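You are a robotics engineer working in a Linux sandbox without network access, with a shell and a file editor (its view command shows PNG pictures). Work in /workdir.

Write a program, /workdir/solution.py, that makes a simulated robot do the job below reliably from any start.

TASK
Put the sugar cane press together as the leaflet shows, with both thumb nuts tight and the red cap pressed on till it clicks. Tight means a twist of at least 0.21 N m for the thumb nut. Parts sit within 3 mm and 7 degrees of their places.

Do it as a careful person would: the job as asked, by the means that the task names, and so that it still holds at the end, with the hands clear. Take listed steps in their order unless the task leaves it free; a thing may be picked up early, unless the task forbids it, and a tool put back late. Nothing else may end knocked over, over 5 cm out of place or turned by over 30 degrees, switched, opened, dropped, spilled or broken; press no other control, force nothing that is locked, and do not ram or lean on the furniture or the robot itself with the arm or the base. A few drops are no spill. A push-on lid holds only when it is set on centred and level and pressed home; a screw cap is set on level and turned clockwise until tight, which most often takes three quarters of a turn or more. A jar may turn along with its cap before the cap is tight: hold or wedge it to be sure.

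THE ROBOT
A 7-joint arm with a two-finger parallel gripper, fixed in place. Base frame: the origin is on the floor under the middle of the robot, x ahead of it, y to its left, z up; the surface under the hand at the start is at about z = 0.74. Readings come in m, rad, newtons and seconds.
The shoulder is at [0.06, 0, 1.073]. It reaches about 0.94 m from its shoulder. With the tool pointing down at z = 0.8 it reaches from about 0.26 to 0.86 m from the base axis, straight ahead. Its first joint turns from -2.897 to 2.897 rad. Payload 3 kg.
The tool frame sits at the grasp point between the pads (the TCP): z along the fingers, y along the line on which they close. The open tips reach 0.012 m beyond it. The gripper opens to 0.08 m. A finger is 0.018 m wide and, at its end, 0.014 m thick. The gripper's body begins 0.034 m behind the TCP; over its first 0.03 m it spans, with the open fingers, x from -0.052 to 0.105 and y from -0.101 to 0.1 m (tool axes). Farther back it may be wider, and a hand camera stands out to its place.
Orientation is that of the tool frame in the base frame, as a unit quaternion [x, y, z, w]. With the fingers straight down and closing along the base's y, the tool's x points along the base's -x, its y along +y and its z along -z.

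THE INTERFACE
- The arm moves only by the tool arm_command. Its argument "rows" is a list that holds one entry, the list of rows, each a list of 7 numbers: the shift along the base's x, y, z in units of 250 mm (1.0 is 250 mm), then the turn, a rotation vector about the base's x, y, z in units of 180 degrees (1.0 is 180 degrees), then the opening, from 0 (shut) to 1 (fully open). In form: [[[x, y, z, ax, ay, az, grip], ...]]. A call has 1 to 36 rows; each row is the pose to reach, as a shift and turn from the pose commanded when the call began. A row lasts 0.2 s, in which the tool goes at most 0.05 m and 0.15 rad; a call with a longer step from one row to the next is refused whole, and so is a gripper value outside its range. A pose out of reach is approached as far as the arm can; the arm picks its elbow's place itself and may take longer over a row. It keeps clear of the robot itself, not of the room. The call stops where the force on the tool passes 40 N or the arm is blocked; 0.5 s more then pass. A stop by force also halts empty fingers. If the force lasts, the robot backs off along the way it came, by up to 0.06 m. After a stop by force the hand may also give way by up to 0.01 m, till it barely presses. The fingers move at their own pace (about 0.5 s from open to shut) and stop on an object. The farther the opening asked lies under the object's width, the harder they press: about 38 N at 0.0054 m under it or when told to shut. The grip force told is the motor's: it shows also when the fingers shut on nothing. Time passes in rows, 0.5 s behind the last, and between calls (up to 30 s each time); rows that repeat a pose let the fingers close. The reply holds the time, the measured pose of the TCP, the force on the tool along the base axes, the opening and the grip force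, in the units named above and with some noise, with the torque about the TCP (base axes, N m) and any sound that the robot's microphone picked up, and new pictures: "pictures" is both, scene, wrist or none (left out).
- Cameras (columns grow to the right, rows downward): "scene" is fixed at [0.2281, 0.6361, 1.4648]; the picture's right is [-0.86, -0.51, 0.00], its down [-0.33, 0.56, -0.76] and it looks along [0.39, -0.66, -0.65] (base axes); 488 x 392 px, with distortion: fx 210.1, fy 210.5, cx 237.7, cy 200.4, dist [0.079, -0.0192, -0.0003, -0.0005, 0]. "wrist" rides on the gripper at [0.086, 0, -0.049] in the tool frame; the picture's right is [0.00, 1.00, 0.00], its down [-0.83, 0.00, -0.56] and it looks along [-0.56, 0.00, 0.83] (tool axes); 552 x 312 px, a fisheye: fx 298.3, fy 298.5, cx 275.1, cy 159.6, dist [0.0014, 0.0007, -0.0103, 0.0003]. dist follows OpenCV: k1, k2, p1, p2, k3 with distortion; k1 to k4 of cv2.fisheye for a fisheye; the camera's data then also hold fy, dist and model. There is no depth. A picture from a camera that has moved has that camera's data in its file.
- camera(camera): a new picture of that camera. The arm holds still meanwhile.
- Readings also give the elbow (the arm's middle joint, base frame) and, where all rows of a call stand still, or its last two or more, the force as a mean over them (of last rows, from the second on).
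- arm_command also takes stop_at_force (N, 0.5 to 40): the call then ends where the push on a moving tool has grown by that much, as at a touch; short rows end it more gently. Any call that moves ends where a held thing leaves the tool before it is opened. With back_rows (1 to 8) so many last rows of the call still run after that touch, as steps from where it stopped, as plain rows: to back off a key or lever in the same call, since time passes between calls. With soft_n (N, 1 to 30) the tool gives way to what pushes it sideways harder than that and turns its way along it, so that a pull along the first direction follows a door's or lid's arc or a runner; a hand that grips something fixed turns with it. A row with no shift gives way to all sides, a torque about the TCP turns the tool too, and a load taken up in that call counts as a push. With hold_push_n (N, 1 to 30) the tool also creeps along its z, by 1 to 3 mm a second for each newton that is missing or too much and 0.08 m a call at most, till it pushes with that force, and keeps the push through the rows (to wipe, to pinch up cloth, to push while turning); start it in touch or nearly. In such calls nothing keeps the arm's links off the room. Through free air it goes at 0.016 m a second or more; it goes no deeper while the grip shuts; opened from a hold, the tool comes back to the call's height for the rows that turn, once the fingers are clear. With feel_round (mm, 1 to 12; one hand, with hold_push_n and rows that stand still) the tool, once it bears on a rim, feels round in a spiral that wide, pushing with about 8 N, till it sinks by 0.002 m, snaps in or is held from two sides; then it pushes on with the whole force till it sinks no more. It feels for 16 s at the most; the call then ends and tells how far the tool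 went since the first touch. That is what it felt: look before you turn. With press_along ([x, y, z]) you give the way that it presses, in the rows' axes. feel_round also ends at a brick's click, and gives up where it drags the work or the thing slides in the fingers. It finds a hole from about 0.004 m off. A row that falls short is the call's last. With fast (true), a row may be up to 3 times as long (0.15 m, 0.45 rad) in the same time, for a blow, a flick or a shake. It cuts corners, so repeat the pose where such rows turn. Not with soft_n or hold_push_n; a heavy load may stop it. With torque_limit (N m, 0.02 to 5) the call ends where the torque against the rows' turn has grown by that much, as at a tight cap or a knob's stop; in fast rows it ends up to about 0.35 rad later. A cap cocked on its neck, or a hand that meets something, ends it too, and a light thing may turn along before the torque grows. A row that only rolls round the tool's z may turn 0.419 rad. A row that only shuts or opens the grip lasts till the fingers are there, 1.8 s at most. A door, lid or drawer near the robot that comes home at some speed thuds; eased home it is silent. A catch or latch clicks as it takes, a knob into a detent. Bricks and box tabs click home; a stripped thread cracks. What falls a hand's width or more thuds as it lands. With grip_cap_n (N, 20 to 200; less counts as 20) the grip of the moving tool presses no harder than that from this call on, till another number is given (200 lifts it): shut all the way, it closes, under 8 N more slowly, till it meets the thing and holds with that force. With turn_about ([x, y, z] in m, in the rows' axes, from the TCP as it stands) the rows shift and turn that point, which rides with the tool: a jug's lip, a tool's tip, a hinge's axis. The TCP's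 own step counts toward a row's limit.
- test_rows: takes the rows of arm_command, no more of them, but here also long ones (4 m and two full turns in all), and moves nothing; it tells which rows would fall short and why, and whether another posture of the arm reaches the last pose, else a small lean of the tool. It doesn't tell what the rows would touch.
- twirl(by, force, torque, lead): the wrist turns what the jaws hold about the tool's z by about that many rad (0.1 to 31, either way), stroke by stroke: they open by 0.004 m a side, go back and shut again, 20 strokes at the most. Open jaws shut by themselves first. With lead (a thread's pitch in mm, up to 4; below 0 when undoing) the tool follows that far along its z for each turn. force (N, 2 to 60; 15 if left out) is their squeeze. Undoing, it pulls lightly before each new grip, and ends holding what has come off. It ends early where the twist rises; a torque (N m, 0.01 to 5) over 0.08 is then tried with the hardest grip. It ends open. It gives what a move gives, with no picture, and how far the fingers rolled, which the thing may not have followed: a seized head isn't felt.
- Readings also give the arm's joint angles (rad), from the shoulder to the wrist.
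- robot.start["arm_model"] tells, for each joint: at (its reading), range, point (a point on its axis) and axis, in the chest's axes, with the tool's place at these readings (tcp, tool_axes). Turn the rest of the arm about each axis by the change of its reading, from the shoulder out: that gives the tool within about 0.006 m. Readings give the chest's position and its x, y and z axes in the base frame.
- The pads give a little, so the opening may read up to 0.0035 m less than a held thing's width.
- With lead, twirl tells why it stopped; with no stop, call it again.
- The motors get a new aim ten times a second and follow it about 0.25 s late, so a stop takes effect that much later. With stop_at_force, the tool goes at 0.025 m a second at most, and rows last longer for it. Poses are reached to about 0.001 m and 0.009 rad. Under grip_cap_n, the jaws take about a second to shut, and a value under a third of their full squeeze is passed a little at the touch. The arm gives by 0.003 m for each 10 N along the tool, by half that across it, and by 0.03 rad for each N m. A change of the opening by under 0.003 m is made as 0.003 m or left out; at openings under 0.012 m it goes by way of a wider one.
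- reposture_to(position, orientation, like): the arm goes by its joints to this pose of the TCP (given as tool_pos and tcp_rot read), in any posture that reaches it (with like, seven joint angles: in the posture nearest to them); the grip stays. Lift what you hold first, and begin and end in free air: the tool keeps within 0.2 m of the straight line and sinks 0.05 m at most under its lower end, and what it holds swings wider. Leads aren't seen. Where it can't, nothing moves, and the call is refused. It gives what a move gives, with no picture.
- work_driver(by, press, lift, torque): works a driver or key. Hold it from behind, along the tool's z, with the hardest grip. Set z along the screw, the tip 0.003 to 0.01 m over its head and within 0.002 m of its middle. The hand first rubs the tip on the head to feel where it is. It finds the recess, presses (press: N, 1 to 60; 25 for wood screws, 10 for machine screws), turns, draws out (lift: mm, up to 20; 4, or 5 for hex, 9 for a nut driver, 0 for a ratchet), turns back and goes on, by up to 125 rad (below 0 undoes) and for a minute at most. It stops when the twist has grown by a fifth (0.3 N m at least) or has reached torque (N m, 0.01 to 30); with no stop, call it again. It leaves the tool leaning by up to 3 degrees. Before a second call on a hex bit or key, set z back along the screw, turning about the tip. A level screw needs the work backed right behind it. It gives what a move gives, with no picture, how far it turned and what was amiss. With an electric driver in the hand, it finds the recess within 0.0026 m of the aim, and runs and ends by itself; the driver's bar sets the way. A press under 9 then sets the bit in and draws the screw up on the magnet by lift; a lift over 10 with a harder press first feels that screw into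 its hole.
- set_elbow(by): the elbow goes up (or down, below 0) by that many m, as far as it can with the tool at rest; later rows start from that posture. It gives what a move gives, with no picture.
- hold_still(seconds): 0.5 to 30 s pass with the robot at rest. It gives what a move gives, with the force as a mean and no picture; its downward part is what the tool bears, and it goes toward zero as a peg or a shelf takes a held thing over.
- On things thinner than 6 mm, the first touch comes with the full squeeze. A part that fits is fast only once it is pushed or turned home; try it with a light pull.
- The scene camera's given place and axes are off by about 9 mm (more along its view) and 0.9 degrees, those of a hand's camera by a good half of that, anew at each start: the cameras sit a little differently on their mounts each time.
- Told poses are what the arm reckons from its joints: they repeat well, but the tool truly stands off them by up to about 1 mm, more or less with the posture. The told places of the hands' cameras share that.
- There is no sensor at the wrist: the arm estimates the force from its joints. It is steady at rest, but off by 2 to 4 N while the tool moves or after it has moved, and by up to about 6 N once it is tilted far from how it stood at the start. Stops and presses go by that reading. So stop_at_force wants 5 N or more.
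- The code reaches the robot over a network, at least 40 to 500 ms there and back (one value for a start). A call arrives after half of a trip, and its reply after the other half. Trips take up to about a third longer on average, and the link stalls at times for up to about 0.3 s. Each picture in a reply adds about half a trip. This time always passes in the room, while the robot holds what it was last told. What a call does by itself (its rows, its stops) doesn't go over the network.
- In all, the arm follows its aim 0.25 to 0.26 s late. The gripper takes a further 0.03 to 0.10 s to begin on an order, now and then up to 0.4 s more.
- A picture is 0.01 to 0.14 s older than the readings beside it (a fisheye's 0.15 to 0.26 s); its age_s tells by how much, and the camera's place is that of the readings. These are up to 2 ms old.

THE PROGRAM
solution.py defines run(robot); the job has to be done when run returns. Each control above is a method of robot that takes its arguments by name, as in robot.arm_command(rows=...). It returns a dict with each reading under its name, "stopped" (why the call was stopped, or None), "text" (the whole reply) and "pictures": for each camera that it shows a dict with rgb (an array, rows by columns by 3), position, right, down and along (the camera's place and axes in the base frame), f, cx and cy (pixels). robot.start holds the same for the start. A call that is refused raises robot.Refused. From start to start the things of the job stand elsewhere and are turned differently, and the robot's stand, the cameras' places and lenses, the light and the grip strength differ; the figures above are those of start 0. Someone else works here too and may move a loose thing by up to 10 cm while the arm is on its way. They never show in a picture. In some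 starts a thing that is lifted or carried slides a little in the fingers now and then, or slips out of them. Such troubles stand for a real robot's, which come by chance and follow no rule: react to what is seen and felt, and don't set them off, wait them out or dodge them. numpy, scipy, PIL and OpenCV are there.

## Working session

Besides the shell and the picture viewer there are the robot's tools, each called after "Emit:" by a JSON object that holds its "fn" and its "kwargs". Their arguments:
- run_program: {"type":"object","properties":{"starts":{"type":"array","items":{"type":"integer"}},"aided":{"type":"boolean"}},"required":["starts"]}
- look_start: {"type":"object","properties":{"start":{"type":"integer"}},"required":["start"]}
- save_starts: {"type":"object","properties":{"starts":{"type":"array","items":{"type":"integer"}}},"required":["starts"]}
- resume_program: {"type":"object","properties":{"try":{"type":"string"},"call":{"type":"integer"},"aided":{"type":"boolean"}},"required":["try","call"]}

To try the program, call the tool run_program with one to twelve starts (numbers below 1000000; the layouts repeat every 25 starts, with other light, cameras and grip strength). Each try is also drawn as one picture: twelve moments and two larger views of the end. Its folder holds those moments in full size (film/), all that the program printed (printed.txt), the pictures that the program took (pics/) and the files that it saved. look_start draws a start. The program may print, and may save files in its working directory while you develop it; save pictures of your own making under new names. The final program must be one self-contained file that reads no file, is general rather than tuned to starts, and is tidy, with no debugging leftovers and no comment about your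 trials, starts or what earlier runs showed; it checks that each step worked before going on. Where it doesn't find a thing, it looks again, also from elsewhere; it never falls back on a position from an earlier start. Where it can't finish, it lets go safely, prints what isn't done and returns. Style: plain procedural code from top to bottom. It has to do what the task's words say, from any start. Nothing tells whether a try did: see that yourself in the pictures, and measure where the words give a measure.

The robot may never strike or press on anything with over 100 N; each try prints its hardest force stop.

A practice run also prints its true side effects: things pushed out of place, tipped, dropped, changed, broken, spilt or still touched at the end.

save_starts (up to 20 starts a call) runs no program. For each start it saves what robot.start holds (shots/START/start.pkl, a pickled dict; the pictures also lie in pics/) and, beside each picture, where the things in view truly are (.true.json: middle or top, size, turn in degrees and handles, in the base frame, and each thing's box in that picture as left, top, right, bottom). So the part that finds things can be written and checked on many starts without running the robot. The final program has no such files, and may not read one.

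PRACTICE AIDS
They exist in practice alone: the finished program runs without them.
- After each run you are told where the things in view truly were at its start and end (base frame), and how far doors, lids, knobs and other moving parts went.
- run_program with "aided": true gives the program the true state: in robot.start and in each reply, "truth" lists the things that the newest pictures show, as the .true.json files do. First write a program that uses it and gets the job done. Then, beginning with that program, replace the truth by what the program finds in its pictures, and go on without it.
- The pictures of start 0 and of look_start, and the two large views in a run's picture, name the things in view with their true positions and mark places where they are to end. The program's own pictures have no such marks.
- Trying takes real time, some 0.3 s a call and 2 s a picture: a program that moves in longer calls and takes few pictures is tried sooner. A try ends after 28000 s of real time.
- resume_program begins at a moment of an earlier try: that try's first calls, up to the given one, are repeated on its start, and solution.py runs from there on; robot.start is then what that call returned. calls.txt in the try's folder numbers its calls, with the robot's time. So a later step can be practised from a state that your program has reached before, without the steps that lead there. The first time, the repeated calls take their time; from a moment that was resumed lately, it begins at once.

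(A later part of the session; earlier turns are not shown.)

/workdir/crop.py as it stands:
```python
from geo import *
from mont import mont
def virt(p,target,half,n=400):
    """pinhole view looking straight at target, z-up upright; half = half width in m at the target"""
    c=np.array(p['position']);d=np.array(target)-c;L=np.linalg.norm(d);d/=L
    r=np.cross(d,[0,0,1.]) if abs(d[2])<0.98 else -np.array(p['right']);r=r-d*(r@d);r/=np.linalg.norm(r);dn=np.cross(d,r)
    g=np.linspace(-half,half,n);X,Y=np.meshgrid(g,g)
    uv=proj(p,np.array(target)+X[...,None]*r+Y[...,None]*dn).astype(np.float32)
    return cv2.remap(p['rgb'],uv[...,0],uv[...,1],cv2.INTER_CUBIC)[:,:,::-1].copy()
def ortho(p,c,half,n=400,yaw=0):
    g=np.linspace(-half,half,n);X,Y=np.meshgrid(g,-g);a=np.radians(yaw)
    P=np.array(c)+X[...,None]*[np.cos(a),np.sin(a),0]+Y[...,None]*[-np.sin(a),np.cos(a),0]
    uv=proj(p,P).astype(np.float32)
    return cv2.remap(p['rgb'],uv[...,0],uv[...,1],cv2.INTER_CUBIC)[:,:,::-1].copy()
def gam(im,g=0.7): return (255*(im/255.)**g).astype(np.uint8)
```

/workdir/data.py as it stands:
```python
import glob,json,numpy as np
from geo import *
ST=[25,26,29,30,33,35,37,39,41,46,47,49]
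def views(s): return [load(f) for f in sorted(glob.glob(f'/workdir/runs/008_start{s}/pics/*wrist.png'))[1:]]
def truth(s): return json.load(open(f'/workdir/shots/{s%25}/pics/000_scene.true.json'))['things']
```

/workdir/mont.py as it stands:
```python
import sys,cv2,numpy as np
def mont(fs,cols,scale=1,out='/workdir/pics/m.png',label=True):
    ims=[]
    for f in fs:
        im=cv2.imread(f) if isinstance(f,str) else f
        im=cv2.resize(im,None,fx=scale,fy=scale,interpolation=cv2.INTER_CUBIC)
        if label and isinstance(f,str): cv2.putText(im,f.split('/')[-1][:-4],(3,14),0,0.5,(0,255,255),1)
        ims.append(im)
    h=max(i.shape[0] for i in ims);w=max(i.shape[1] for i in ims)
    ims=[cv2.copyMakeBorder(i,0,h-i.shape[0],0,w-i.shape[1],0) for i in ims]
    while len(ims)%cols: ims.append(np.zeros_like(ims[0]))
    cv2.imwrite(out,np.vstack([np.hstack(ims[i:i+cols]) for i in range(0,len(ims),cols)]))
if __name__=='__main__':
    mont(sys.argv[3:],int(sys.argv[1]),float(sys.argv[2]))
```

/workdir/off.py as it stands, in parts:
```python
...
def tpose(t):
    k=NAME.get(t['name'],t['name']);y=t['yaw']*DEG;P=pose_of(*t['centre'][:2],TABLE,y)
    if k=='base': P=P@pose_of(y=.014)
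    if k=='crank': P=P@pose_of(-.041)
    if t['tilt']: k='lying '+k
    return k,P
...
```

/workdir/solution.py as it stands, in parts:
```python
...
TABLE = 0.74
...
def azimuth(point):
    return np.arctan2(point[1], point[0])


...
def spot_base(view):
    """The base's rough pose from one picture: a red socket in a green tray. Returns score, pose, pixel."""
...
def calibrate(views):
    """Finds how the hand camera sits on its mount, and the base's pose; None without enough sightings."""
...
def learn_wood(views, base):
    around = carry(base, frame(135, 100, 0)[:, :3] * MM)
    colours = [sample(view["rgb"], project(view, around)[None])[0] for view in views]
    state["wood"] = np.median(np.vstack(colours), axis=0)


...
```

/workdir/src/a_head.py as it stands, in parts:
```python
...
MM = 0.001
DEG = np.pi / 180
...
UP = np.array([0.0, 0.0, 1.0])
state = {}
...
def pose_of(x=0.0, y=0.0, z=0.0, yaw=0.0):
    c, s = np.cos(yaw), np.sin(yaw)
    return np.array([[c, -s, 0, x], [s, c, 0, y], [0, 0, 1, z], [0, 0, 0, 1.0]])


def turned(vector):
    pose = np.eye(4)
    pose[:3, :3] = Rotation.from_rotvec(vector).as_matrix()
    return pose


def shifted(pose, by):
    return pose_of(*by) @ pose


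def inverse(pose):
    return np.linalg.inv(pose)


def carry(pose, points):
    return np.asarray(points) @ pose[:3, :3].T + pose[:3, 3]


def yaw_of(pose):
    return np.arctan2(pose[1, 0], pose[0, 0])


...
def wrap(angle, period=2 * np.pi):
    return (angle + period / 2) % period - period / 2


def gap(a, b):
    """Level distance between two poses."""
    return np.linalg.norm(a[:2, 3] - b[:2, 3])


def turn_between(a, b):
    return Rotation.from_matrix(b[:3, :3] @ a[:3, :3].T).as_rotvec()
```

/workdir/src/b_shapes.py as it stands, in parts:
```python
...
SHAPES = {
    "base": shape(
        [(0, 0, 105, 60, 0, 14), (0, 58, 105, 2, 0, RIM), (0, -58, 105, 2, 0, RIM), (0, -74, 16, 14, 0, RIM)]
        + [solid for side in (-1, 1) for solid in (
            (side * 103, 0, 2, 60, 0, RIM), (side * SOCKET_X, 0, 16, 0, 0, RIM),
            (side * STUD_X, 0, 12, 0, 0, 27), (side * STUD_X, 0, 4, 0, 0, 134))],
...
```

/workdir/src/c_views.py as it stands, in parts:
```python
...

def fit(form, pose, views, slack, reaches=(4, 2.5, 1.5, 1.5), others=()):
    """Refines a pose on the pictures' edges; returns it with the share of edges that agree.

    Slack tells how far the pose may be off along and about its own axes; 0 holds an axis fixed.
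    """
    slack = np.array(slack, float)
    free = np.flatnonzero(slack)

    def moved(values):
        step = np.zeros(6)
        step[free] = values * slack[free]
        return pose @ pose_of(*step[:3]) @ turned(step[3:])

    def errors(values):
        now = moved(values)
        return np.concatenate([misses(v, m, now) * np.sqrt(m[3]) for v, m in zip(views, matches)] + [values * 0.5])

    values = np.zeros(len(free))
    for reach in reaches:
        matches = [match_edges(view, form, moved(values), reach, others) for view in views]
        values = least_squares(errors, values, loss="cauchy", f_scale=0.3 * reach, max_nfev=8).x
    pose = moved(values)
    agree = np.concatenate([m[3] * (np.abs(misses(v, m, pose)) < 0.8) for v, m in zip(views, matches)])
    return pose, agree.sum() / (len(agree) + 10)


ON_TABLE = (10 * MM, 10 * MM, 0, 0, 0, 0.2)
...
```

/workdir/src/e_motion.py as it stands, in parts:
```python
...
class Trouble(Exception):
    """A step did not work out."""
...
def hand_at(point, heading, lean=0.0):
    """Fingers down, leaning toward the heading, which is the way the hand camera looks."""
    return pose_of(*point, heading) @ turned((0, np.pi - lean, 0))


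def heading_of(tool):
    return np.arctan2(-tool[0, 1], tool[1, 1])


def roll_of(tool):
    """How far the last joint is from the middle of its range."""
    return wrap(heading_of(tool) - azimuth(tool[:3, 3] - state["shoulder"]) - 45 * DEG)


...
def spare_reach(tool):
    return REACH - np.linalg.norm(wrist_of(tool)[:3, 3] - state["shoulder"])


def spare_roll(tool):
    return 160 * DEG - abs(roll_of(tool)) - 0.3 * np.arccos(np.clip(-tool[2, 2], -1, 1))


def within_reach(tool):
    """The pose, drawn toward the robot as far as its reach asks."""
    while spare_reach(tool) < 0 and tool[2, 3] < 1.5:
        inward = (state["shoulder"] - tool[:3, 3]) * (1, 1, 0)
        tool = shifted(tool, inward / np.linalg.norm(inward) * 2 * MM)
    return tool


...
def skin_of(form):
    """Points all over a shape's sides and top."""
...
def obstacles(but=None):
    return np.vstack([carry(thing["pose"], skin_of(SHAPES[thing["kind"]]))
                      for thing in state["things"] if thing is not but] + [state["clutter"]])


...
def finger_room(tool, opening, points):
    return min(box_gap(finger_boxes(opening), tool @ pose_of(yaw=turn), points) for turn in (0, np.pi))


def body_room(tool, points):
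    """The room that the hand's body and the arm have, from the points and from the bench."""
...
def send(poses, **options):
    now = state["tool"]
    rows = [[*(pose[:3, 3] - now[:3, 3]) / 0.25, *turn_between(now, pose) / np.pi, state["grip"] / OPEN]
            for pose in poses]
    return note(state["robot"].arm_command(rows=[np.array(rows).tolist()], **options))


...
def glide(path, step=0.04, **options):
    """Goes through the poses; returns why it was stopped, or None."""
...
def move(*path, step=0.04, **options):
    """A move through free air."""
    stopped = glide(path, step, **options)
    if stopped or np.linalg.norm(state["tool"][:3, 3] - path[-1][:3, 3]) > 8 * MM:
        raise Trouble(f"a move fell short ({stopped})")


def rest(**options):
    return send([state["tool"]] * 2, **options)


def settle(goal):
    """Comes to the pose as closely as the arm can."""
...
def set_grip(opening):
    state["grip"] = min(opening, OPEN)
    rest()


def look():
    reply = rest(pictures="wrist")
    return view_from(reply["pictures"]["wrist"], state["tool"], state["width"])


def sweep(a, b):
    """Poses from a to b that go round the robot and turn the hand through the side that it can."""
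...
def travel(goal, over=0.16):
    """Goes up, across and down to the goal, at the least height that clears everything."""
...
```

```bash
cd /workdir; python3 - <<'E'
p='src/c_views.py';t=open(p).read()
t=t.replace('''def fit(form, pose, views, slack, reaches=(4, 2.5, 1.5, 1.5), others=()):''','''def fit(form, pose, views, slack, reaches=(4, 2.5, 1.5, 1.5), others=(), pivot=np.eye(4)):''')
t=t.replace('''    Slack tells how far the pose may be off along and about its own axes; 0 holds an axis fixed.''','''    Slack tells how far the pose may be off along and about the axes of the pivot, which is
    given in the shape's frame; 0 holds an axis fixed.''')
t=t.replace("return pose @ pose_of(*step[:3]) @ turned(step[3:])","return pose @ pivot @ pose_of(*step[:3]) @ turned(step[3:]) @ inverse(pivot)")
open(p,'w').write(t)
E
cat > src/f_handle.py <<'E'

# ---------------------------------------------------------------- picking up and setting in
# In millimetres and degrees. Width: between the pads. Pad: height of the pads' middle on the part.
# Turns: the hand's headings to the part. Alike: the turn after which the part fits its seat again.

ROUND = range(0, 360, 10)
GRIPS = {
    "bush": dict(width=28, pad=17, turns=ROUND, alike=10),
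    "short roller": dict(width=8, pad=101, turns=range(0, 360, 90), alike=90),
    "drive roller": dict(width=8, pad=112, turns=range(0, 360, 90), alike=90),
    "sleeve": dict(width=22, pad=69.5, turns=ROUND, alike=10),
    "plate": dict(width=40, pad=8, turns=(0, 180), alike=180, shifts=(0, -13, 13, -38, 38)),
    "nut": dict(width=29.5, pad=14, turns=ROUND, alike=10),
    "gear": dict(width=24, pad=19.5, turns=ROUND, alike=90),
    "crank": dict(width=24, pad=8, turns=(0, -12, 12, -24, 24), alike=360),
    "cap": dict(width=22, pad=8, turns=ROUND, alike=10),
}
PAD = 6 * MM
MARGIN = 7 * MM


def neighbours(thing):
    return [(SHAPES[other["kind"]], other["pose"]) for other in state["things"]
            if other is not thing and gap(other["pose"], thing["pose"]) < 0.3]


def rating(tool, opening, others, own):
    """How good a pose is: its least room to spare, counted up to 20 mm."""
    spare = min(spare_reach(tool) + 4 * MM, spare_roll(tool) * 0.1 + 4 * MM)
    if spare < 4 * MM:
        return spare - 0.1
    return min(0.02, spare, finger_room(tool, opening, others) + 3 * MM, body_room(tool, np.vstack([others, own])))


def plan_grip(thing, seat, leans=(0,)):
    """The best way to take the part to its seat: rating, the tool in the part's frame, the seat as turned."""
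    grip, skin = GRIPS[thing["kind"]], skin_of(SHAPES[thing["kind"]])
    others = obstacles(thing)
    known = {}

    def rate(part, hand, opening):
        tool = part @ hand
        key = (np.round(tool, 4) + 0.0).tobytes()
        if key not in known:
            known[key] = rating(tool, opening, others, carry(part, skin)) - 0.001 * abs(roll_of(tool))
        return known[key]

    plans = []
    for lean in leans:
        for shift in grip.get("shifts", (0,)):
            for turn in grip["turns"]:
                hand = hand_at((shift * MM, 0, grip["pad"] * MM), turn * DEG, lean * DEG) @ pose_of(z=-PAD)
                take = rate(thing["pose"], hand, grip["width"] * MM + 2 * MARGIN)
                for spin in range(0, 360, grip["alike"]):
                    place = seat @ pose_of(yaw=spin * DEG)
                    give = rate(place, hand, grip["width"] * MM + MARGIN)
                    worst = min(take, give)
                    plans.append((worst + 0.2 * (take + give) - 0.3 * abs(shift) * MM - 1e-4 * abs(lean), worst, hand, place))
    return max(plans, key=lambda plan: plan[0])[1:]


def pick(thing, seat):
    form, grip = SHAPES[thing["kind"]], GRIPS[thing["kind"]]
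    room, hand, place = plan_grip(thing, seat)
    state["grip"] = min(OPEN, grip["width"] * MM + 50 * MM)
    above = form["height"] - grip["pad"] * MM
    travel(within_reach(shifted(thing["pose"] @ hand, UP * (above + 0.09))))
    views = [look()]
    thing["pose"], agree = fit(form, thing["pose"], views, ON_TABLE, others=neighbours(thing))
    travel(within_reach(shifted(thing["pose"] @ hand, UP * (above + 0.03))))
    views.append(look())
    thing["pose"], agree = fit(form, thing["pose"], views, ON_TABLE, others=neighbours(thing))
    log("located", thing, views, room=room, agree=agree)
    goal = thing["pose"] @ hand
    state["grip"] = grip["width"] * MM + 2 * MARGIN
    settle(shifted(goal, UP * (above + 0.012)))
    move(goal, step=0.01, stop_at_force=8)
    settle(goal)
    set_grip(0)
    rest()
    held = inverse(state["tool"]) @ thing["pose"]
    held[1, 3] = 0
    thing["in hand"], thing["hand"] = held, hand
    state["held"] = thing
    log("gripped", thing, [look()])
    move(shifted(state["tool"], UP * 0.02), step=0.01)
    return place


def measure_held(view):
    thing = state["held"]
    pivot = thing["hand"] @ pose_of(z=PAD)
    pivot = pose_of(*pivot[:3, 3], heading_of(pivot))
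    spin = 0.03 if thing["kind"] in ("gear", "crank") else 0
    pose, agree = fit(SHAPES[thing["kind"]], view["tool"] @ thing["in hand"], [view],
                      (2 * MM, 0.2 * MM, 0.5 * MM, 0.002, 0.02, spin), (6, 4, 2.5, 1.5, 1.5), pivot=pivot)
    log("held", thing, [view], pose=pose, agree=agree)
    thing["in hand"] = inverse(view["tool"]) @ pose
    thing["pose"] = pose


def measure_base(views):
    base = state["base"]
    pose, agree = fit(SHAPES["base"], base["pose"], views, (2 * MM, 2 * MM, 0, 0, 0, 0.02), others=neighbours(base))
    log("base", base, views, pose=pose, agree=agree)
    base["pose"] = pose
    for thing in state["things"]:
        if "seat" in thing:
            thing["pose"] = pose @ thing["seat"]


def insert(thing, seat, entry, force=8):
    """Lowers the held part into its seat, given in the base's frame, from the height where it first meets it."""
    def tool_at(z):
        return state["base"]["pose"] @ shifted(seat, UP * (z - seat[2, 3])) @ inverse(thing["in hand"])

    travel(tool_at(entry + 0.02))
    view = look()
    measure_held(view)
    measure_base([view])
    settle(tool_at(entry + 0.003))
    log("aimed", thing, [look()], pose=state["tool"] @ thing["in hand"])
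    stopped = glide([tool_at(seat[2, 3] - 3 * MM)], step=0.01, stop_at_force=force)
    rest()
    log("down", thing, [look()], pose=state["tool"] @ thing["in hand"], stopped=stopped)


def release(thing, seat):
    set_grip(state["width"] + MARGIN + 2 * MM)
    state["held"] = None
    thing["seat"] = seat
    thing["pose"] = state["base"]["pose"] @ seat
    move(shifted(state["tool"], UP * 0.06), step=0.02)
    log("left", thing, [look()])
E
cat > dbg.py <<'E'

# ================= debug
import pickle, time
def log(tag, thing, views, pose=None, **kw):
    pose = thing["pose"] if pose is None else pose
    n = state["n"] = state.get("n", 0) + 1
    f = lambda v: np.round(v, 3).tolist() if not isinstance(v, (str, type(None))) else v
    extra = ""
    if tag == "held":
        d = inverse(views[0]["tool"]) @ pose; o = thing["in hand"]
        extra = f"d {np.round((d[:3,3]-o[:3,3])*1000,1)} rot {np.round(turn_between(o,d)/DEG,1)}"
    if tag == "base":
        extra = f"d {np.round((pose[:2,3]-thing['pose'][:2,3])*1000,2)} {wrap(yaw_of(pose)-yaw_of(thing['pose']))/DEG:.2f}"
    if tag in ("aimed", "down"):
        q = inverse(state["base"]["pose"]) @ pose
        extra = f"inbase {np.round(q[:3,3]*1000,1)} F {np.round(state['force'],1)}"
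    if tag == "gripped":
        extra = f"w {state['width']*1000:.1f} F {np.round(state['force'],1)}"
    print(n, tag, thing["kind"], extra, {k: f(v) for k, v in kw.items()})
    state.setdefault("logs", []).append(dict(n=n, tag=tag, kind=thing["kind"], pose=pose.copy(), mount=state["mount"].copy(),
        things=[(t["kind"], t["pose"].copy()) for t in state["things"]], in_hand=thing.get("in hand"), hand=thing.get("hand"),
        views=[{k: (v.round().astype(np.uint8) if k == "rgb" else v) for k, v in w.items() if k not in ("colours", "fingers")} | {"width": state["width"]} for w in views]))
def dump():
    pickle.dump(state.get("logs", []), open("logs.pkl", "wb"))
E
cat t3.out
```

```text
25 33.3; 26 24.1; 29 27.9; 30 32.0; 33 29.8; 35 36.1; 37 34.9; 39 31.6; 41 36.5; 46 39.3; 47 38.9; 
```

```bash
cd /workdir; cat t3.out; python3 - <<'E'
from off import *
D=[]
for L in range(25):
    T=[tpose(t) for t in data.truth(L)];b=[P for k,P in T if k=='base'][0]
    a=[(wrap(azimuth(P[:2,3])-azimuth(b[:2,3]))/DEG,np.hypot(*P[:2,3]),gap(P,b)) for k,P in T if k in SHAPES and k not in('leaflet','holder') or 'lying' in k];a=np.array(a)
    print(L,len(a),'base az %.0f r %.2f'%(azimuth(b[:2,3])/DEG,np.hypot(*b[:2,3])),'daz %.0f %.0f'%(a[:,0].min(),a[:,0].max()),'r %.2f %.2f'%(a[:,1].min(),a[:,1].max()),'gap %.2f'%a[:,2].max())
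E
cat runs/008_start25/solution.py | tail -22
```

```text
25 33.3; 26 24.1; 29 27.9; 30 32.0; 33 29.8; 35 36.1; 37 34.9; 39 31.6; 41 36.5; 46 39.3; 47 38.9; 0 14 base az -0 r 0.65 daz -35 33 r 0.49 0.87 gap 0.44
1 14 base az 40 r 0.60 daz -33 28 r 0.60 0.85 gap 0.43
2 14 base az 16 r 0.68 daz -35 35 r 0.42 0.81 gap 0.43
3 14 base az 13 r 0.67 daz -34 27 r 0.48 0.80 gap 0.42
4 14 base az 7 r 0.57 daz -36 22 r 0.55 0.93 gap 0.50
5 14 base az -27 r 0.66 daz -29 27 r 0.48 0.95 gap 0.41
6 14 base az 7 r 0.66 daz -32 34 r 0.46 0.83 gap 0.46
7 14 base az 20 r 0.55 daz -41 21 r 0.52 0.84 gap 0.49
8 14 base az 16 r 0.68 daz -30 28 r 0.54 0.95 gap 0.46
9 14 base az 9 r 0.66 daz -40 27 r 0.48 0.87 gap 0.45
10 14 base az -37 r 0.58 daz -35 30 r 0.49 0.87 gap 0.44
11 14 base az 3 r 0.67 daz -29 35 r 0.47 0.82 gap 0.42
12 14 base az 1 r 0.65 daz -32 31 r 0.52 0.93 gap 0.48
13 14 base az 16 r 0.52 daz -38 19 r 0.49 0.84 gap 0.52
14 14 base az 4 r 0.63 daz -36 33 r 0.48 0.93 gap 0.49
15 14 base az 4 r 0.65 daz -40 34 r 0.38 0.83 gap 0.48
16 14 base az 0 r 0.67 daz -34 31 r 0.43 0.95 gap 0.39
17 14 base az 17 r 0.61 daz -42 21 r 0.52 0.92 gap 0.52
18 14 base az 9 r 0.71 daz -33 30 r 0.48 0.82 gap 0.45
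19 14 base az 0 r 0.52 daz -21 34 r 0.52 0.90 gap 0.45
20 14 base az 9 r 0.66 daz -39 33 r 0.47 0.87 gap 0.42
21 14 base az 8 r 0.66 daz -28 32 r 0.45 0.95 gap 0.47
22 14 base az 2 r 0.71 daz -41 25 r 0.43 0.92 gap 0.50
23 14 base az 15 r 0.52 daz -47 21 r 0.51 0.92 gap 0.52
24 14 base az 1 r 0.68 daz -35 39 r 0.44 0.91 gap 0.47
    r=goto(robot,p,R)
    r=robot.camera(camera='wrist')
    print('view',np.round(target,3),dist,yaw,pitch,'->',np.round(p,3),S['p'],S['r']['stopped'])
    return r
def turn_goto(robot,p,h0,h1,pitch):
    n=int(abs(h1-h0)//100)+1;p0=S['p'].copy()
    for i in range(1,n+1): goto(robot,p0+(np.array(p)-p0)*i/n,ori(h0+(h1-h0)*i/n,pitch))
def run(robot):
    upd(robot.start); S['g']=1
    b=[t for t in robot.start['truth'] if 'base' in t['name']][0]
    a=np.radians(b['yaw']);c=np.array(b['centre'][:2])+0.014*np.array([-np.sin(a),np.cos(a)])
    V=[(a,0.62,1.12,-8) if i%2==0 else (a,0.5,1.08,-26) for i,a in enumerate(range(-60,61,15))]
    if S['p'][1]>0: V=V[::-1]
    for a,r,z,pt in V:
        goto(robot,[r*np.cos(np.radians(a)),r*np.sin(np.radians(a)),z],ori(a,pt));robot.camera(camera='wrist')
    az=np.degrees(np.arctan2(c[1],c[0]));h=a
    for d,z,back,side in((-90,0.95,0.04,0.05),(0,0.93,0.02,-0.04),(90,0.99,0.03,0.08),(180,0.94,0.0,0.0)):
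        y=np.radians(az+d);p=c-back*np.array([np.cos(y),np.sin(y)])+side*np.array([-np.sin(y),np.cos(y)])
        turn_goto(robot,[*p,z],h,az+d,0);h=az+d;robot.camera(camera='wrist')
    if abs(robot.start['tool_pos'][0]-0.398)<0.002:
        print(robot.test_rows(rows=[[[0,0,0,0,0,0,1],[2,0,0,0,0,0,1],[0,0,0,0,0,0.5,1]]]))
        print(robot.test_rows(rows=[[[0,0,0.1,0,0,0,1]]]))
```

```bash
cd /workdir; sleep 20; cat t3.out
```

```text
25 33.3; 26 24.1; 29 27.9; 30 32.0; 33 29.8; 35 36.1; 37 34.9; 39 31.6; 41 36.5; 46 39.3; 47 38.9; 49 34.8; 
bush TRUE low [(0.59, 26, 2), (0.71, 46, 1), (0.73, 39, 2), (0.77, 30, 1)] maxd 3 
     FALSE [(0.24, 47, 'nut', 99), (0.23, 35, 'crank', 138), (0.22, 37, 'nut', 207), (0.19, 41, 'nut', 202), (0.19, 29, 'nut', 126)] missed []
short roller TRUE low [(0.21, 41, 12), (0.22, 46, 7), (0.26, 35, 4), (0.38, 26, 5)] maxd 18 
     FALSE [(0.52, 33, 'crank', 86), (0.52, 25, 'crank', 86), (0.5, 30, 'crank', 78), (0.47, 37, 'drive roller', 9), (0.43, 26, 'crank', 76)] missed []
drive roller TRUE low [(0.23, 46, 5), (0.24, 25, 3), (0.27, 30, 1), (0.32, 26, 7)] maxd 7 
     FALSE [(0.27, 49, 'lying drive roller', 23), (0.23, 33, 'drive roller', 30), (0.22, 37, 'drive roller', 27), (0.22, 26, 'drive roller', 29), (0.2, 37, 'drive roller', 24)] missed []
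lying short roller TRUE low [(0.47, 25, 42), (0.73, 25, 42), (0.73, 25, 49)] maxd 49 
     FALSE [(0.59, 41, 'short roller', 30), (0.57, 41, 'short roller', 65), (0.49, 29, 'short roller', 42), (0.47, 29, 'short roller', 49), (0.42, 37, 'short roller', 33)] missed []
lying drive roller TRUE low [(0.87, 49, 15)] maxd 15 
     FALSE [(0.87, 49, 'holder', 53), (0.71, 49, 'holder', 55), (0.53, 46, 'drive roller', 58), (0.5, 46, 'drive roller', 35), (0.33, 37, 'nut', 42)] missed []
sleeve TRUE low [(0.57, 29, 1), (0.66, 26, 1), (0.68, 30, 2), (0.68, 37, 3)] maxd 3 
     FALSE [(0.55, 26, 'bush', 345), (0.53, 30, 'nut', 227), (0.53, 30, 'crank', 91), (0.52, 35, 'sleeve', 348), (0.5, 47, 'nut', 187)] missed [33, 41]
plate TRUE low [(0.93, 37, 0), (0.96, 30, 0), (0.96, 39, 3), (0.96, 46, 1)] maxd 4 
     FALSE [(0.79, 49, 'plate', 25), (0.79, 41, 'plate', 24), (0.79, 35, 'plate', 26), (0.79, 26, 'plate', 26), (0.78, 49, 'plate', 27)] missed []
nut TRUE low [(0.69, 25, 0), (0.69, 29, 3), (0.75, 46, 1), (0.82, 30, 2)] maxd 4 
     FALSE [(0.79, 33, 'cap', 215), (0.7, 26, 'sleeve', 27), (0.67, 49, 'sleeve', 229), (0.67, 47, 'sleeve', 195), (0.66, 41, 'gear', 202)] missed []
gear TRUE low [(0.92, 49, 3), (0.93, 37, 2), (0.94, 30, 2), (0.94, 35, 2)] maxd 3 
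     FALSE [(0.74, 29, 'sleeve', 307), (0.73, 30, 'cap', 359), (0.7, 47, 'nut', 133), (0.68, 30, 'cap', 332), (0.67, 26, 'crank', 128)] missed []
crank TRUE low [(0.5, 35, 19), (0.88, 39, 5), (0.89, 37, 5), (0.9, 35, 7)] maxd 19 
     FALSE [(0.58, 25, 'base', 86), (0.52, 39, 'crank', 26), (0.51, 25, 'base', 62), (0.47, 30, 'base', 98), (0.47, 26, 'base', 78)] missed []
cap TRUE low [(0.9, 41, 2), (0.91, 25, 2), (0.91, 35, 1), (0.91, 39, 1)] maxd 2 
     FALSE [(0.7, 49, 'leaflet', 197), (0.63, 41, 'short roller', 102), (0.58, 25, 'leaflet', 199), (0.46, 33, 'base', 21), (0.44, 49, 'base', 19)] missed []
holder TRUE low [] maxd 0 
     FALSE [(0.71, 30, 'gear', 199), (0.66, 30, 'gear', 133), (0.62, 49, 'gear', 41), (0.62, 30, 'nut', 39), (0.61, 35, 'crank', 160)] missed [25, 26, 29, 30, 33, 35, 37, 39, 41, 46, 47, 49]
leaflet TRUE low [(0.84, 29, 10), (0.86, 39, 9), (0.89, 30, 8), (0.92, 26, 9)] maxd 10 
     FALSE [(1.0, 47, 'sleeve', 459), (0.95, 49, 'bush', 359), (0.94, 37, 'bush', 478), (0.94, 26, 'bush', 429), (0.91, 26, 'bush', 378)] missed [37]
```

```bash
cd /workdir; cat > src/g_survey.py <<'E'

# ---------------------------------------------------------------- the survey

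def look_from(angle, radius, z, lean):
    goal = hand_at((radius * np.cos(angle), radius * np.sin(angle), z), angle, lean * DEG)
    move(*sweep(state["tool"], goal))
    return look()


def look_round(base):
    """Four close pictures of the base, each with the hand turned another way."""
    views = []
    for turn, z, back, side in ((180, 0.2, 0, 0), (90, 0.25, 0.03, 0.08), (0, 0.19, 0.02, -0.04), (-90, 0.21, 0.04, 0.05)):
        heading = azimuth(base[:2, 3]) + turn * DEG
        point = carry(pose_of(*base[:2, 3], TABLE, heading), (-back, side, z))
        move(*sweep(state["tool"], hand_at(point, heading)))
        views.append(look())
    return views


def find_base():
    state["mount"] = np.zeros(6)
    for lean in (-26, -12):
        for angle in (0, -35, 35, 70, -70):
            score, base, _ = spot_base(look_from(angle * DEG, 0.5, 1.1, lean))
            if score > 0.6:
                return base
    raise Trouble("the base is not in sight")


def look_over(base):
    middle = azimuth(base[:2, 3])
    return [look_from(middle + (11.5 * k - 48) * DEG, *((0.5, 1.08, -26) if k % 2 else (0.62, 1.15, -2)))
            for k in range(9)]
E
cat >> dbg.py <<'E'
NAME={'cane press base':'base','brass bush':'bush','spacer sleeve':'sleeve','gear wheel':'gear','top plate':'plate','thumb nut':'nut','spindle cap':'cap','roller holder':'holder'}
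_note = note
def note(reply):
    for t in reply.get("truth") or []:
        k = NAME.get(t["name"], t["name"]); k = "leaflet" if "leaflet" in k else k
        P = pose_of(*t["centre"][:2], TABLE, t["yaw"] * DEG)
        if k == "base": P = P @ pose_of(y=.014)
        if k == "crank": P = P @ pose_of(-.041)
        if not state.get("surveyed") and not any(o["kind"] == k and gap(o["pose"], P) < .015 for o in state["truth"]):
            state["truth"].append(dict(kind=k, pose=P, raw=t))
    return _note(reply)
def begin(robot):
    state.clear()
    state.update(robot=robot, grip=OPEN, held=None, things=[], clutter=np.zeros((0, 3)), truth=[])
    state["shoulder"] = np.array(robot.start["chest position"]) + robot.start["arm_model"]["point"][0]
    note(robot.start)
def aided_survey():
    base = find_base()
    views = look_over(base) + look_round(base)
    base = calibrate(views); learn_wood(views[-4:], base)
    state["surveyed"] = True
    print("unknown:", [(t["raw"]["name"], t["raw"]["centre"], t["raw"]["size"]) for t in state["truth"] if t["kind"] not in SHAPES])
    state["things"] = [dict(kind=t["kind"], pose=t["pose"]) for t in state["truth"] if t["kind"] in SHAPES and t["kind"] != "base"]
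    state["base"] = dict(kind="base", pose=base); state["things"].append(state["base"])
    log("survey", state["base"], views)
    print(sorted(t["kind"] for t in state["things"]), np.round(state["mount"], 4))
def loose(kind):
    return min([t for t in state["things"] if t["kind"] == kind and "seat" not in t], key=lambda t: np.hypot(*t["pose"][:2, 3]))
E
cat > exp.py <<'E'
def run(robot):
    begin(robot)
    try:
        aided_survey()
        for kind, x, z, yaw, entry in [("bush", -24, 16, 0, 25), ("bush", 24, 16, 0, 25), ("short roller", -24, 21, 0, 37), ("drive roller", 24, 21, 15, 37),
                                       ("sleeve", -80, 27, 0, 134), ("sleeve", 80, 27, 0, 134), ("plate", 0, 99, 0, 163)]:
            thing = loose(kind)
            place = pick(thing, state["base"]["pose"] @ pose_of(x * MM, 0, z * MM, yaw * DEG))
            seat = inverse(state["base"]["pose"]) @ place
            insert(thing, seat, entry * MM)
            release(thing, seat)
    finally:
        dump()
E
cat > dev.sh <<'E'
#!/bin/sh
cd /workdir; cat src/[a-z]_*.py dbg.py ${1:-exp.py} > solution.py; python3 -c "import solution"
E
chmod +x dev.sh; ./dev.sh
```

```text
(no output)
```

Emit:
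{"fn": "run_program", "kwargs": {"starts": [3], "aided": true}}

```text
start 3: the program ran to its end; ended at 395 s after 239 calls; force stops 0; side effects: none; picture: runs/009_start3/film.png
truly, at the start (base frame, m): cane press base middle [0.636, 0.15, 0.807], turned -90.0 degrees; brass bush middle [0.518, 0.221, 0.75], turned -133.0 degrees; short roller middle [0.769, 0.233, 0.798], turned -174.0 degrees; spacer sleeve middle [0.596, 0.482, 0.776], turned -78.0 degrees; gear wheel middle [0.697, -0.27, 0.752], turned 156.0 degrees; brass bush middle [0.661, 0.397, 0.75], turned -7.0 degrees; drive roller middle [0.543, 0.36, 0.811], turned -136.0 degrees; spacer sleeve middle [0.472, 0.391, 0.776], turned 172.0 degrees; gear wheel middle [0.441, 0.185, 0.752], turned -77.0 degrees; top plate middle [0.518, -0.055, 0.746], turned -16.0 degrees; crank middle [0.783, -0.072, 0.771], turned -58.0 degrees; thumb nut middle [0.661, -0.08, 0.747], turned -24.0 degrees; thumb nut middle [0.552, -0.185, 0.747], turned -147.0 degrees; spindle cap middle [0.739, -0.174, 0.748], turned 178.0 degrees
truly, at the end (base frame, m): cane press base middle [0.636, 0.15, 0.807], turned -90.0 degrees; short roller middle [0.65, 0.175, 0.82], turned 89.0 degrees; spacer sleeve middle [0.65, 0.07, 0.806], turned -113.0 degrees; drive roller middle [0.65, 0.127, 0.833], turned -165.0 degrees; spacer sleeve middle [0.65, 0.23, 0.806], turned 152.0 degrees; gear wheel middle [0.441, 0.185, 0.752], turned -77.0 degrees; top plate middle [0.65, 0.151, 0.848], turned 90.0 degrees; crank middle [0.783, -0.072, 0.771], turned -58.0 degrees; thumb nut middle [0.552, -0.185, 0.747], turned -147.0 degrees; cane press leaflet middle [0.93, 0.237, 0.873], turned -92.0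 degrees; roller holder middle [0.75, 0.395, 0.753], turned -90.0 degrees
  0.1  22.3] F [-0.3 -0.3  1. ] {'stopped': "stopped in row 3: the force on the tool changed by as much as was asked; the commanded pose now lies on the row's line, as far along as the tool got"}
22 left short roller  {}
23 located drive roller  {'room': 0.009, 'agree': 0.5809999704360962}
24 gripped drive roller w 8.0 F [ 0.3 -0.6  0.5] {}
25 held drive roller d [ 1.7 -0.5 -2.1] rot [0. 1. 0.] {'agree': 0.7239999771118164}
26 base base d [ 0.02 -0.21] 0.15 {'agree': 0.7450000047683716}
27 aimed drive roller inbase [24.5  0.3 39.8] F [ 1.2 -0.6 -1.6] {}
28 down drive roller inbase [24.2 -0.6 24.4] F [ 0.5 -0.2 -0.9] {'stopped': "stopped in row 3: the force on the tool changed by as much as was asked; the commanded pose now lies on the row's line, as far along as the tool got"}
29 left drive roller  {}
30 located sleeve  {'room': 0.002, 'agree': 0.7929999828338623}
31 gripped sleeve w 20.9 F [ 0.7 -0.6 -0.1] {}
32 held sleeve d [-0.5  0.1 -0.2] rot [-0.2  0.  -0. ] {'agree': 0.871999979019165}
33 base base d [-0.55 -0.45] -0.14 {'agree': 0.7480000257492065}
34 aimed sleeve inbase [-78.9  -0.6 136.9] F [ 1.  -0.2 -0.2] {}
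35 down sleeve inbase [-79.9   0.4  29.5] F [-0.3  0.7  2. ] {'stopped': "stopped in row 12: the force on the tool changed by as much as was asked; the commanded pose now lies on the row's line, as far along as the tool got"}
36 left sleeve  {}
37 located sleeve  {'room': 0.002, 'agree': 0.8090000152587891}
38 gripped sleeve w 20.9 F [-0.4 -1.1 -0.8] {}
39 held sleeve d [-0.7 -0.4  0.1] rot [-0.2  0.1  0. ] {'agree': 0.6439999938011169}
40 base base d [0.27 1.18] 0.06 {'agree': 0.6800000071525574}
41 aimed sleeve inbase [ 79.1  -0.  137.2] F [ 1.1 -1.5  0.3] {}
42 down sleeve inbase [80.4  0.2 29.9] F [ 0.9 -0.6  0.3] {'stopped': "stopped in row 12: the force on the tool changed by as much as was asked; the commanded pose now lies on the row's line, as far along as the tool got"}
43 left sleeve  {}
44 located plate  {'room': 0.006, 'agree': 0.718999981880188}
45 gripped plate w 39.9 F [ 0.  -0.3  1. ] {}
46 held plate d [-0.3 -0.4  1.3] rot [-0.  -0.4 -0. ] {'agree': 0.753000020980835}
47 base base d [0. 0.] 0.00 {'agree': 0.0}
48 aimed plate inbase [1.000e-01 1.000e-01 1.653e+02] F [-0.3 -0.5 -2.3] {}
49 down plate inbase [  0.2  -0.2 100.8] F [ 2.2 -0.7 -2.9] {'stopped': "stopped in row 7: the force on the tool changed by as much as was asked; the commanded pose now lies on the row's line, as far along as the tool got"}
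50 left plate  {}
```

```bash
cd /workdir; head -24 runs/009_start3/printed.txt | cut -c1-200; ls runs/009_start3
```

```text
unknown: []
1 survey base  {}
['base', 'bush', 'bush', 'cap', 'crank', 'drive roller', 'gear', 'gear', 'holder', 'leaflet', 'nut', 'nut', 'plate', 'short roller', 'sleeve', 'sleeve'] [-0.0026 -0.003   0.0006 -0.0098 -0.0052  0.001
2 located bush  {'room': 0.006, 'agree': 0.7099999785423279}
3 gripped bush w 26.6 F [ 0.7 -0.7 -0.1] {}
4 held bush d [-1.  -0.4  0.2] rot [-0.  -1.3  0. ] {'agree': 0.6729999780654907}
5 base base d [-0.15  0.22] -0.00 {'agree': 0.6110000014305115}
6 aimed bush inbase [-23.5  -0.5  28.5] F [ 0.8 -0.2 -1.4] {}
7 down bush inbase [-24.5   0.8  16.7] F [ 0.8 -1.1  0.2] {'stopped': "stopped in row 2: the force on the tool changed by as much as was asked; the commanded pose now lies on the row's line, as far al
8 left bush  {}
9 located bush  {'room': 0.006, 'agree': 0.7129999995231628}
10 gripped bush w 26.6 F [ 0.  -0.6  0.2] {}
11 held bush d [-2.1 -0.4  0.1] rot [-0.  -1.3  0. ] {'agree': 0.593999981880188}
12 base base d [0.48 0.59] -0.38 {'agree': 0.5400000214576721}
13 aimed bush inbase [24.1 -0.5 27.8] F [ 0.3 -0.3 -0.7] {}
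14 down bush inbase [23.9  0.5 16.8] F [ 0.  -0.7  1.2] {'stopped': "stopped in row 2: the force on the tool changed by as much as was asked; the commanded pose now lies on the row's line, as far alon
15 left bush  {}
16 located short roller  {'room': 0.018, 'agree': 0.5770000219345093}
17 gripped short roller w 8.0 F [ 0.6  0.  -1.3] {}
18 held short roller d [ 2.2 -0.8 -0.2] rot [0.1 0.4 0. ] {'agree': 0.6759999990463257}
19 base base d [-0.14 -0.46] 0.27 {'agree': 0.6710000038146973}
20 aimed short roller inbase [-23.3   1.4  40.1] F [ 0.9 -0.1 -2.3] {}
21 down short roller inbase [-24.1   0.1  22.3] F [-0.3 -0.3  1. ] {'stopped': "stopped in row 3: the force on the tool changed by as much as was asked; the commanded pose now lies on the row's line, 
22 left short roller  {}
calls.txt
film
film.png
logs.pkl
pics
printed.txt
solution.py
```

View /workdir/runs/009_start3/film.png

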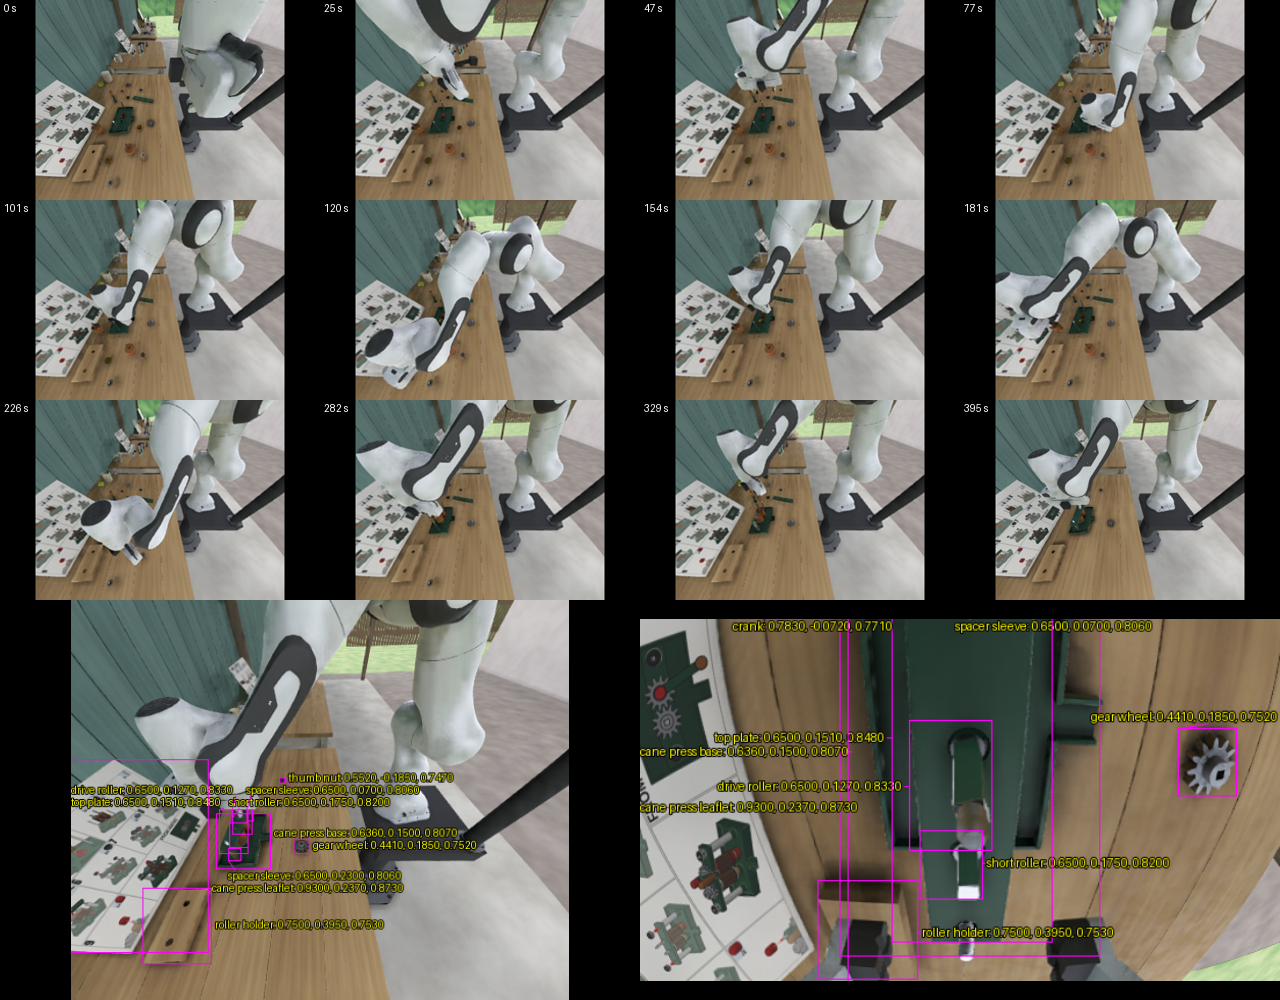

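```bash
cd /workdir; sed -n '60,75p' runs/009_start3/calls.txt | cut -c1-220; cat > exp2.py <<'E'
def run(robot):
    begin(robot)
    np.set_printoptions(suppress=True,linewidth=200)
    for k,(p,h) in enumerate((((0.6,0.1,0.98),0.3),((0.75,-0.1,0.97),2.0))):
        G=hand_at(p,h); aim=G.copy()
        move(*sweep(state["tool"],G)); 
        def show(t): print(t,np.round((state["tool"][:3,3]-G[:3,3])*1000,2),np.round(turn_between(G,state["tool"])*1000,1),np.round(state["force"],1),end=' | ')
        show('arr')
        for i in range(2): rest(); show('rest')
        print()
        for d in ((1,0,0),(1,0,0),(0,0.5,0),(0,0.5,0),(0,-1,0),(0,0,-5),(0,0,-5),(-.3,0,0),(-.3,0,0),(0,0,10)):
            G=state["tool"].copy()
            send([shifted(G,np.array(d)*MM)]); show(d); rest(); show('rest'); print()
    for r in (0.52,0.72):
        move(*sweep(state["tool"],hand_at((r,0,0.95),45*DEG)))
        for sgn in (1,-1):
            rows=[[0,0,0,0,0,sgn*a/180,1] for a in range(140,221,5)]
            rows=[[0,0,0,0,0,sgn*.4,1]]+rows
            print(robot.test_rows(rows=[rows]))
E
./dev.sh exp2.py
```

```text
60 111.6 s arm_command
61 112.8 s arm_command
62 114.4 s arm_command
63 115.6 s arm_command
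64 117.2 s arm_command
65 118.4 s arm_command
66 119.7 s arm_command
67 120.9 s arm_command
68 122.4 s arm_command
69 123.6 s arm_command
70 124.8 s arm_command
71 126.0 s arm_command
72 127.2 s arm_command
73 128.6 s arm_command
74 129.8 s arm_command
75 131.0 s arm_command
```

Emit:
{"fn": "run_program", "kwargs": {"starts": [3], "aided": true}}

```text
start 3: the program ran to its end; ended at 63 s after 52 calls; force stops 0; side effects: none; picture: runs/010_start3/film.png
truly, at the start (base frame, m): cane press base middle [0.636, 0.15, 0.807], turned -90.0 degrees; brass bush middle [0.518, 0.221, 0.75], turned -133.0 degrees; short roller middle [0.769, 0.233, 0.798], turned -174.0 degrees; spacer sleeve middle [0.596, 0.482, 0.776], turned -78.0 degrees; gear wheel middle [0.697, -0.27, 0.752], turned 156.0 degrees; brass bush middle [0.661, 0.397, 0.75], turned -7.0 degrees; drive roller middle [0.543, 0.36, 0.811], turned -136.0 degrees; spacer sleeve middle [0.472, 0.391, 0.776], turned 172.0 degrees; gear wheel middle [0.441, 0.185, 0.752], turned -77.0 degrees; top plate middle [0.518, -0.055, 0.746], turned -16.0 degrees; crank middle [0.783, -0.072, 0.771], turned -58.0 degrees; thumb nut middle [0.661, -0.08, 0.747], turned -24.0 degrees; thumb nut middle [0.552, -0.185, 0.747], turned -147.0 degrees; spindle cap middle [0.739, -0.174, 0.748], turned 178.0 degrees
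truly, at the end (base frame, m): cane press base middle [0.636, 0.15, 0.807], turned -90.0 degrees; brass bush middle [0.518, 0.221, 0.75], turned -133.0 degrees; short roller middle [0.769, 0.233, 0.798], turned -174.0 degrees; spacer sleeve middle [0.596, 0.482, 0.776], turned -78.0 degrees; gear wheel middle [0.697, -0.27, 0.752], turned 156.0 degrees; brass bush middle [0.661, 0.397, 0.75], turned -7.0 degrees; drive roller middle [0.543, 0.36, 0.811], turned -136.0 degrees; spacer sleeve middle [0.472, 0.391, 0.776], turned 172.0 degrees; gear wheel middle [0.441, 0.185, 0.752], turned -77.0 degrees; top plate middle [0.518, -0.055, 0.746], turned -16.0 degrees; crank middle [0.783, -0.072, 0.771], turned -58.0 degrees; thumb nut middle [0.661, -0.08, 0.747], turned -24.0 degrees; thumb nut middle [0.552, -0.185, 0.747], turned -147.0 degrees; spindle cap middle [0.739, -0.174, 0.748], turned 178.0 degrees; cane press leaflet middle [0.93, 0.237, 0.873], turned -92.0 degrees; lime middle [0.97, -0.27, 0.763], turned -90.0 degrees
eaches the last pose)', 'would fall short': 'row 15, 16, 17, 18 (row 15: joint 7 at its end (1 is at the shoulder); short by 0.0 m and 0.07 rad; another posture of the arm reaches the last pose)', 'truth': [{'name': 'cane press base', 'centre': [0.636, 0.15, 0.807], 'size': [0.21, 0.148, 0.134], 'yaw': -90.0, 'tilt': 0, 'foot_top_z': [0.74, 0.874]}, {'name': 'brass bush', 'centre': [0.518, 0.221, 0.75], 'size': [0.028, 0.028, 0.021], 'yaw': -133.0, 'tilt': 0, 'foot_top_z': [0.74, 0.761]}, {'name': 'short roller', 'centre': [0.769, 0.233, 0.798], 'size': [0.044, 0.044, 0.116], 'yaw': -174.0, 'tilt': 0, 'foot_top_z': [0.74, 0.856]}, {'name': 'spacer sleeve', 'centre': [0.596, 0.482, 0.776], 'size': [0.022, 0.022, 0.072], 'yaw': -78.0, 'tilt':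 0, 'foot_top_z': [0.74, 0.812]}, {'name': 'gear wheel', 'centre': [0.697, -0.27, 0.752], 'size': [0.055, 0.055, 0.024], 'yaw': 156.0, 'tilt': 0, 'foot_top_z': [0.74, 0.764]}, {'name': 'brass bush', 'centre': [0.661, 0.397, 0.75], 'size': [0.028, 0.028, 0.021], 'yaw': -7.0, 'tilt': 0, 'foot_top_z': [0.74, 0.761]}, {'name': 'drive roller', 'centre': [0.543, 0.36, 0.811], 'size': [0.044, 0.044, 0.142], 'yaw': -136.0, 'tilt': 0, 'foot_top_z': [0.74, 0.882]}, {'name': 'spacer sleeve', 'centre': [0.472, 0.391, 0.776], 'size': [0.022, 0.022, 0.072], 'yaw': 172.0, 'tilt': 0, 'foot_top_z': [0.74, 0.812]}, {'name': 'gear wheel', 'centre': [0.441, 0.185, 0.752], 'size': [0.055, 0.055, 0.024], 'yaw': -77.0, 'tilt': 0, 'foot_top_z': [0.74, 0.764]}, {'name': 'top plate', 'centre': [0.518, -0.055, 0.746], 'size': [0.194, 0.04, 0.012], 'yaw': -16.0, 'tilt': 0, 'foot_top_z': [0.74, 0.752]}, {'name': 'crank', 'centre': [0.783, -0.072, 0.771], 'size': [0.106, 0.024, 0.062], 'yaw': -58.0, 'tilt': 0, 'foot_top_z': [0.74, 0.802]}, {'name': 'thumb nut', 'centre': [0.661, -0.08, 0.747], 'size': [0.03, 0.03, 0.015], 'yaw': -24.0, 'tilt': 0, 'foot_top_z': [0.74, 0.755]}, {'name': 'thumb nut', 'centre': [0.552, -0.185, 0.747], 'size': [0.03, 0.03, 0.015], 'yaw': -147.0, 'tilt': 0, 'foot_top_z': [0.74, 0.755]}, {'name': 'spindle cap', 'centre': [0.739, -0.174, 0.748], 'size': [0.022, 0.022, 0.017], 'yaw': 178.0, 'tilt': 0, 'foot_top_z': [0.74, 0.757]}, {'name': 'cane press leaflet', 'centre': [0.93, 0.237, 0.873], 'size': [0.42, 0.193, 0.265], 'yaw': -92.0, 'tilt': 0, 'foot_top_z': [0.74, 1.005]}, {'name': 'lime', 'centre': [0.97, -0.27, 0.763], 'size': [0.059, 0.048, 0.046], 'yaw': -90.0, 'tilt': 0, 'foot_top_z': [0.74, 0.786]}], 'pictures': {}}
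```

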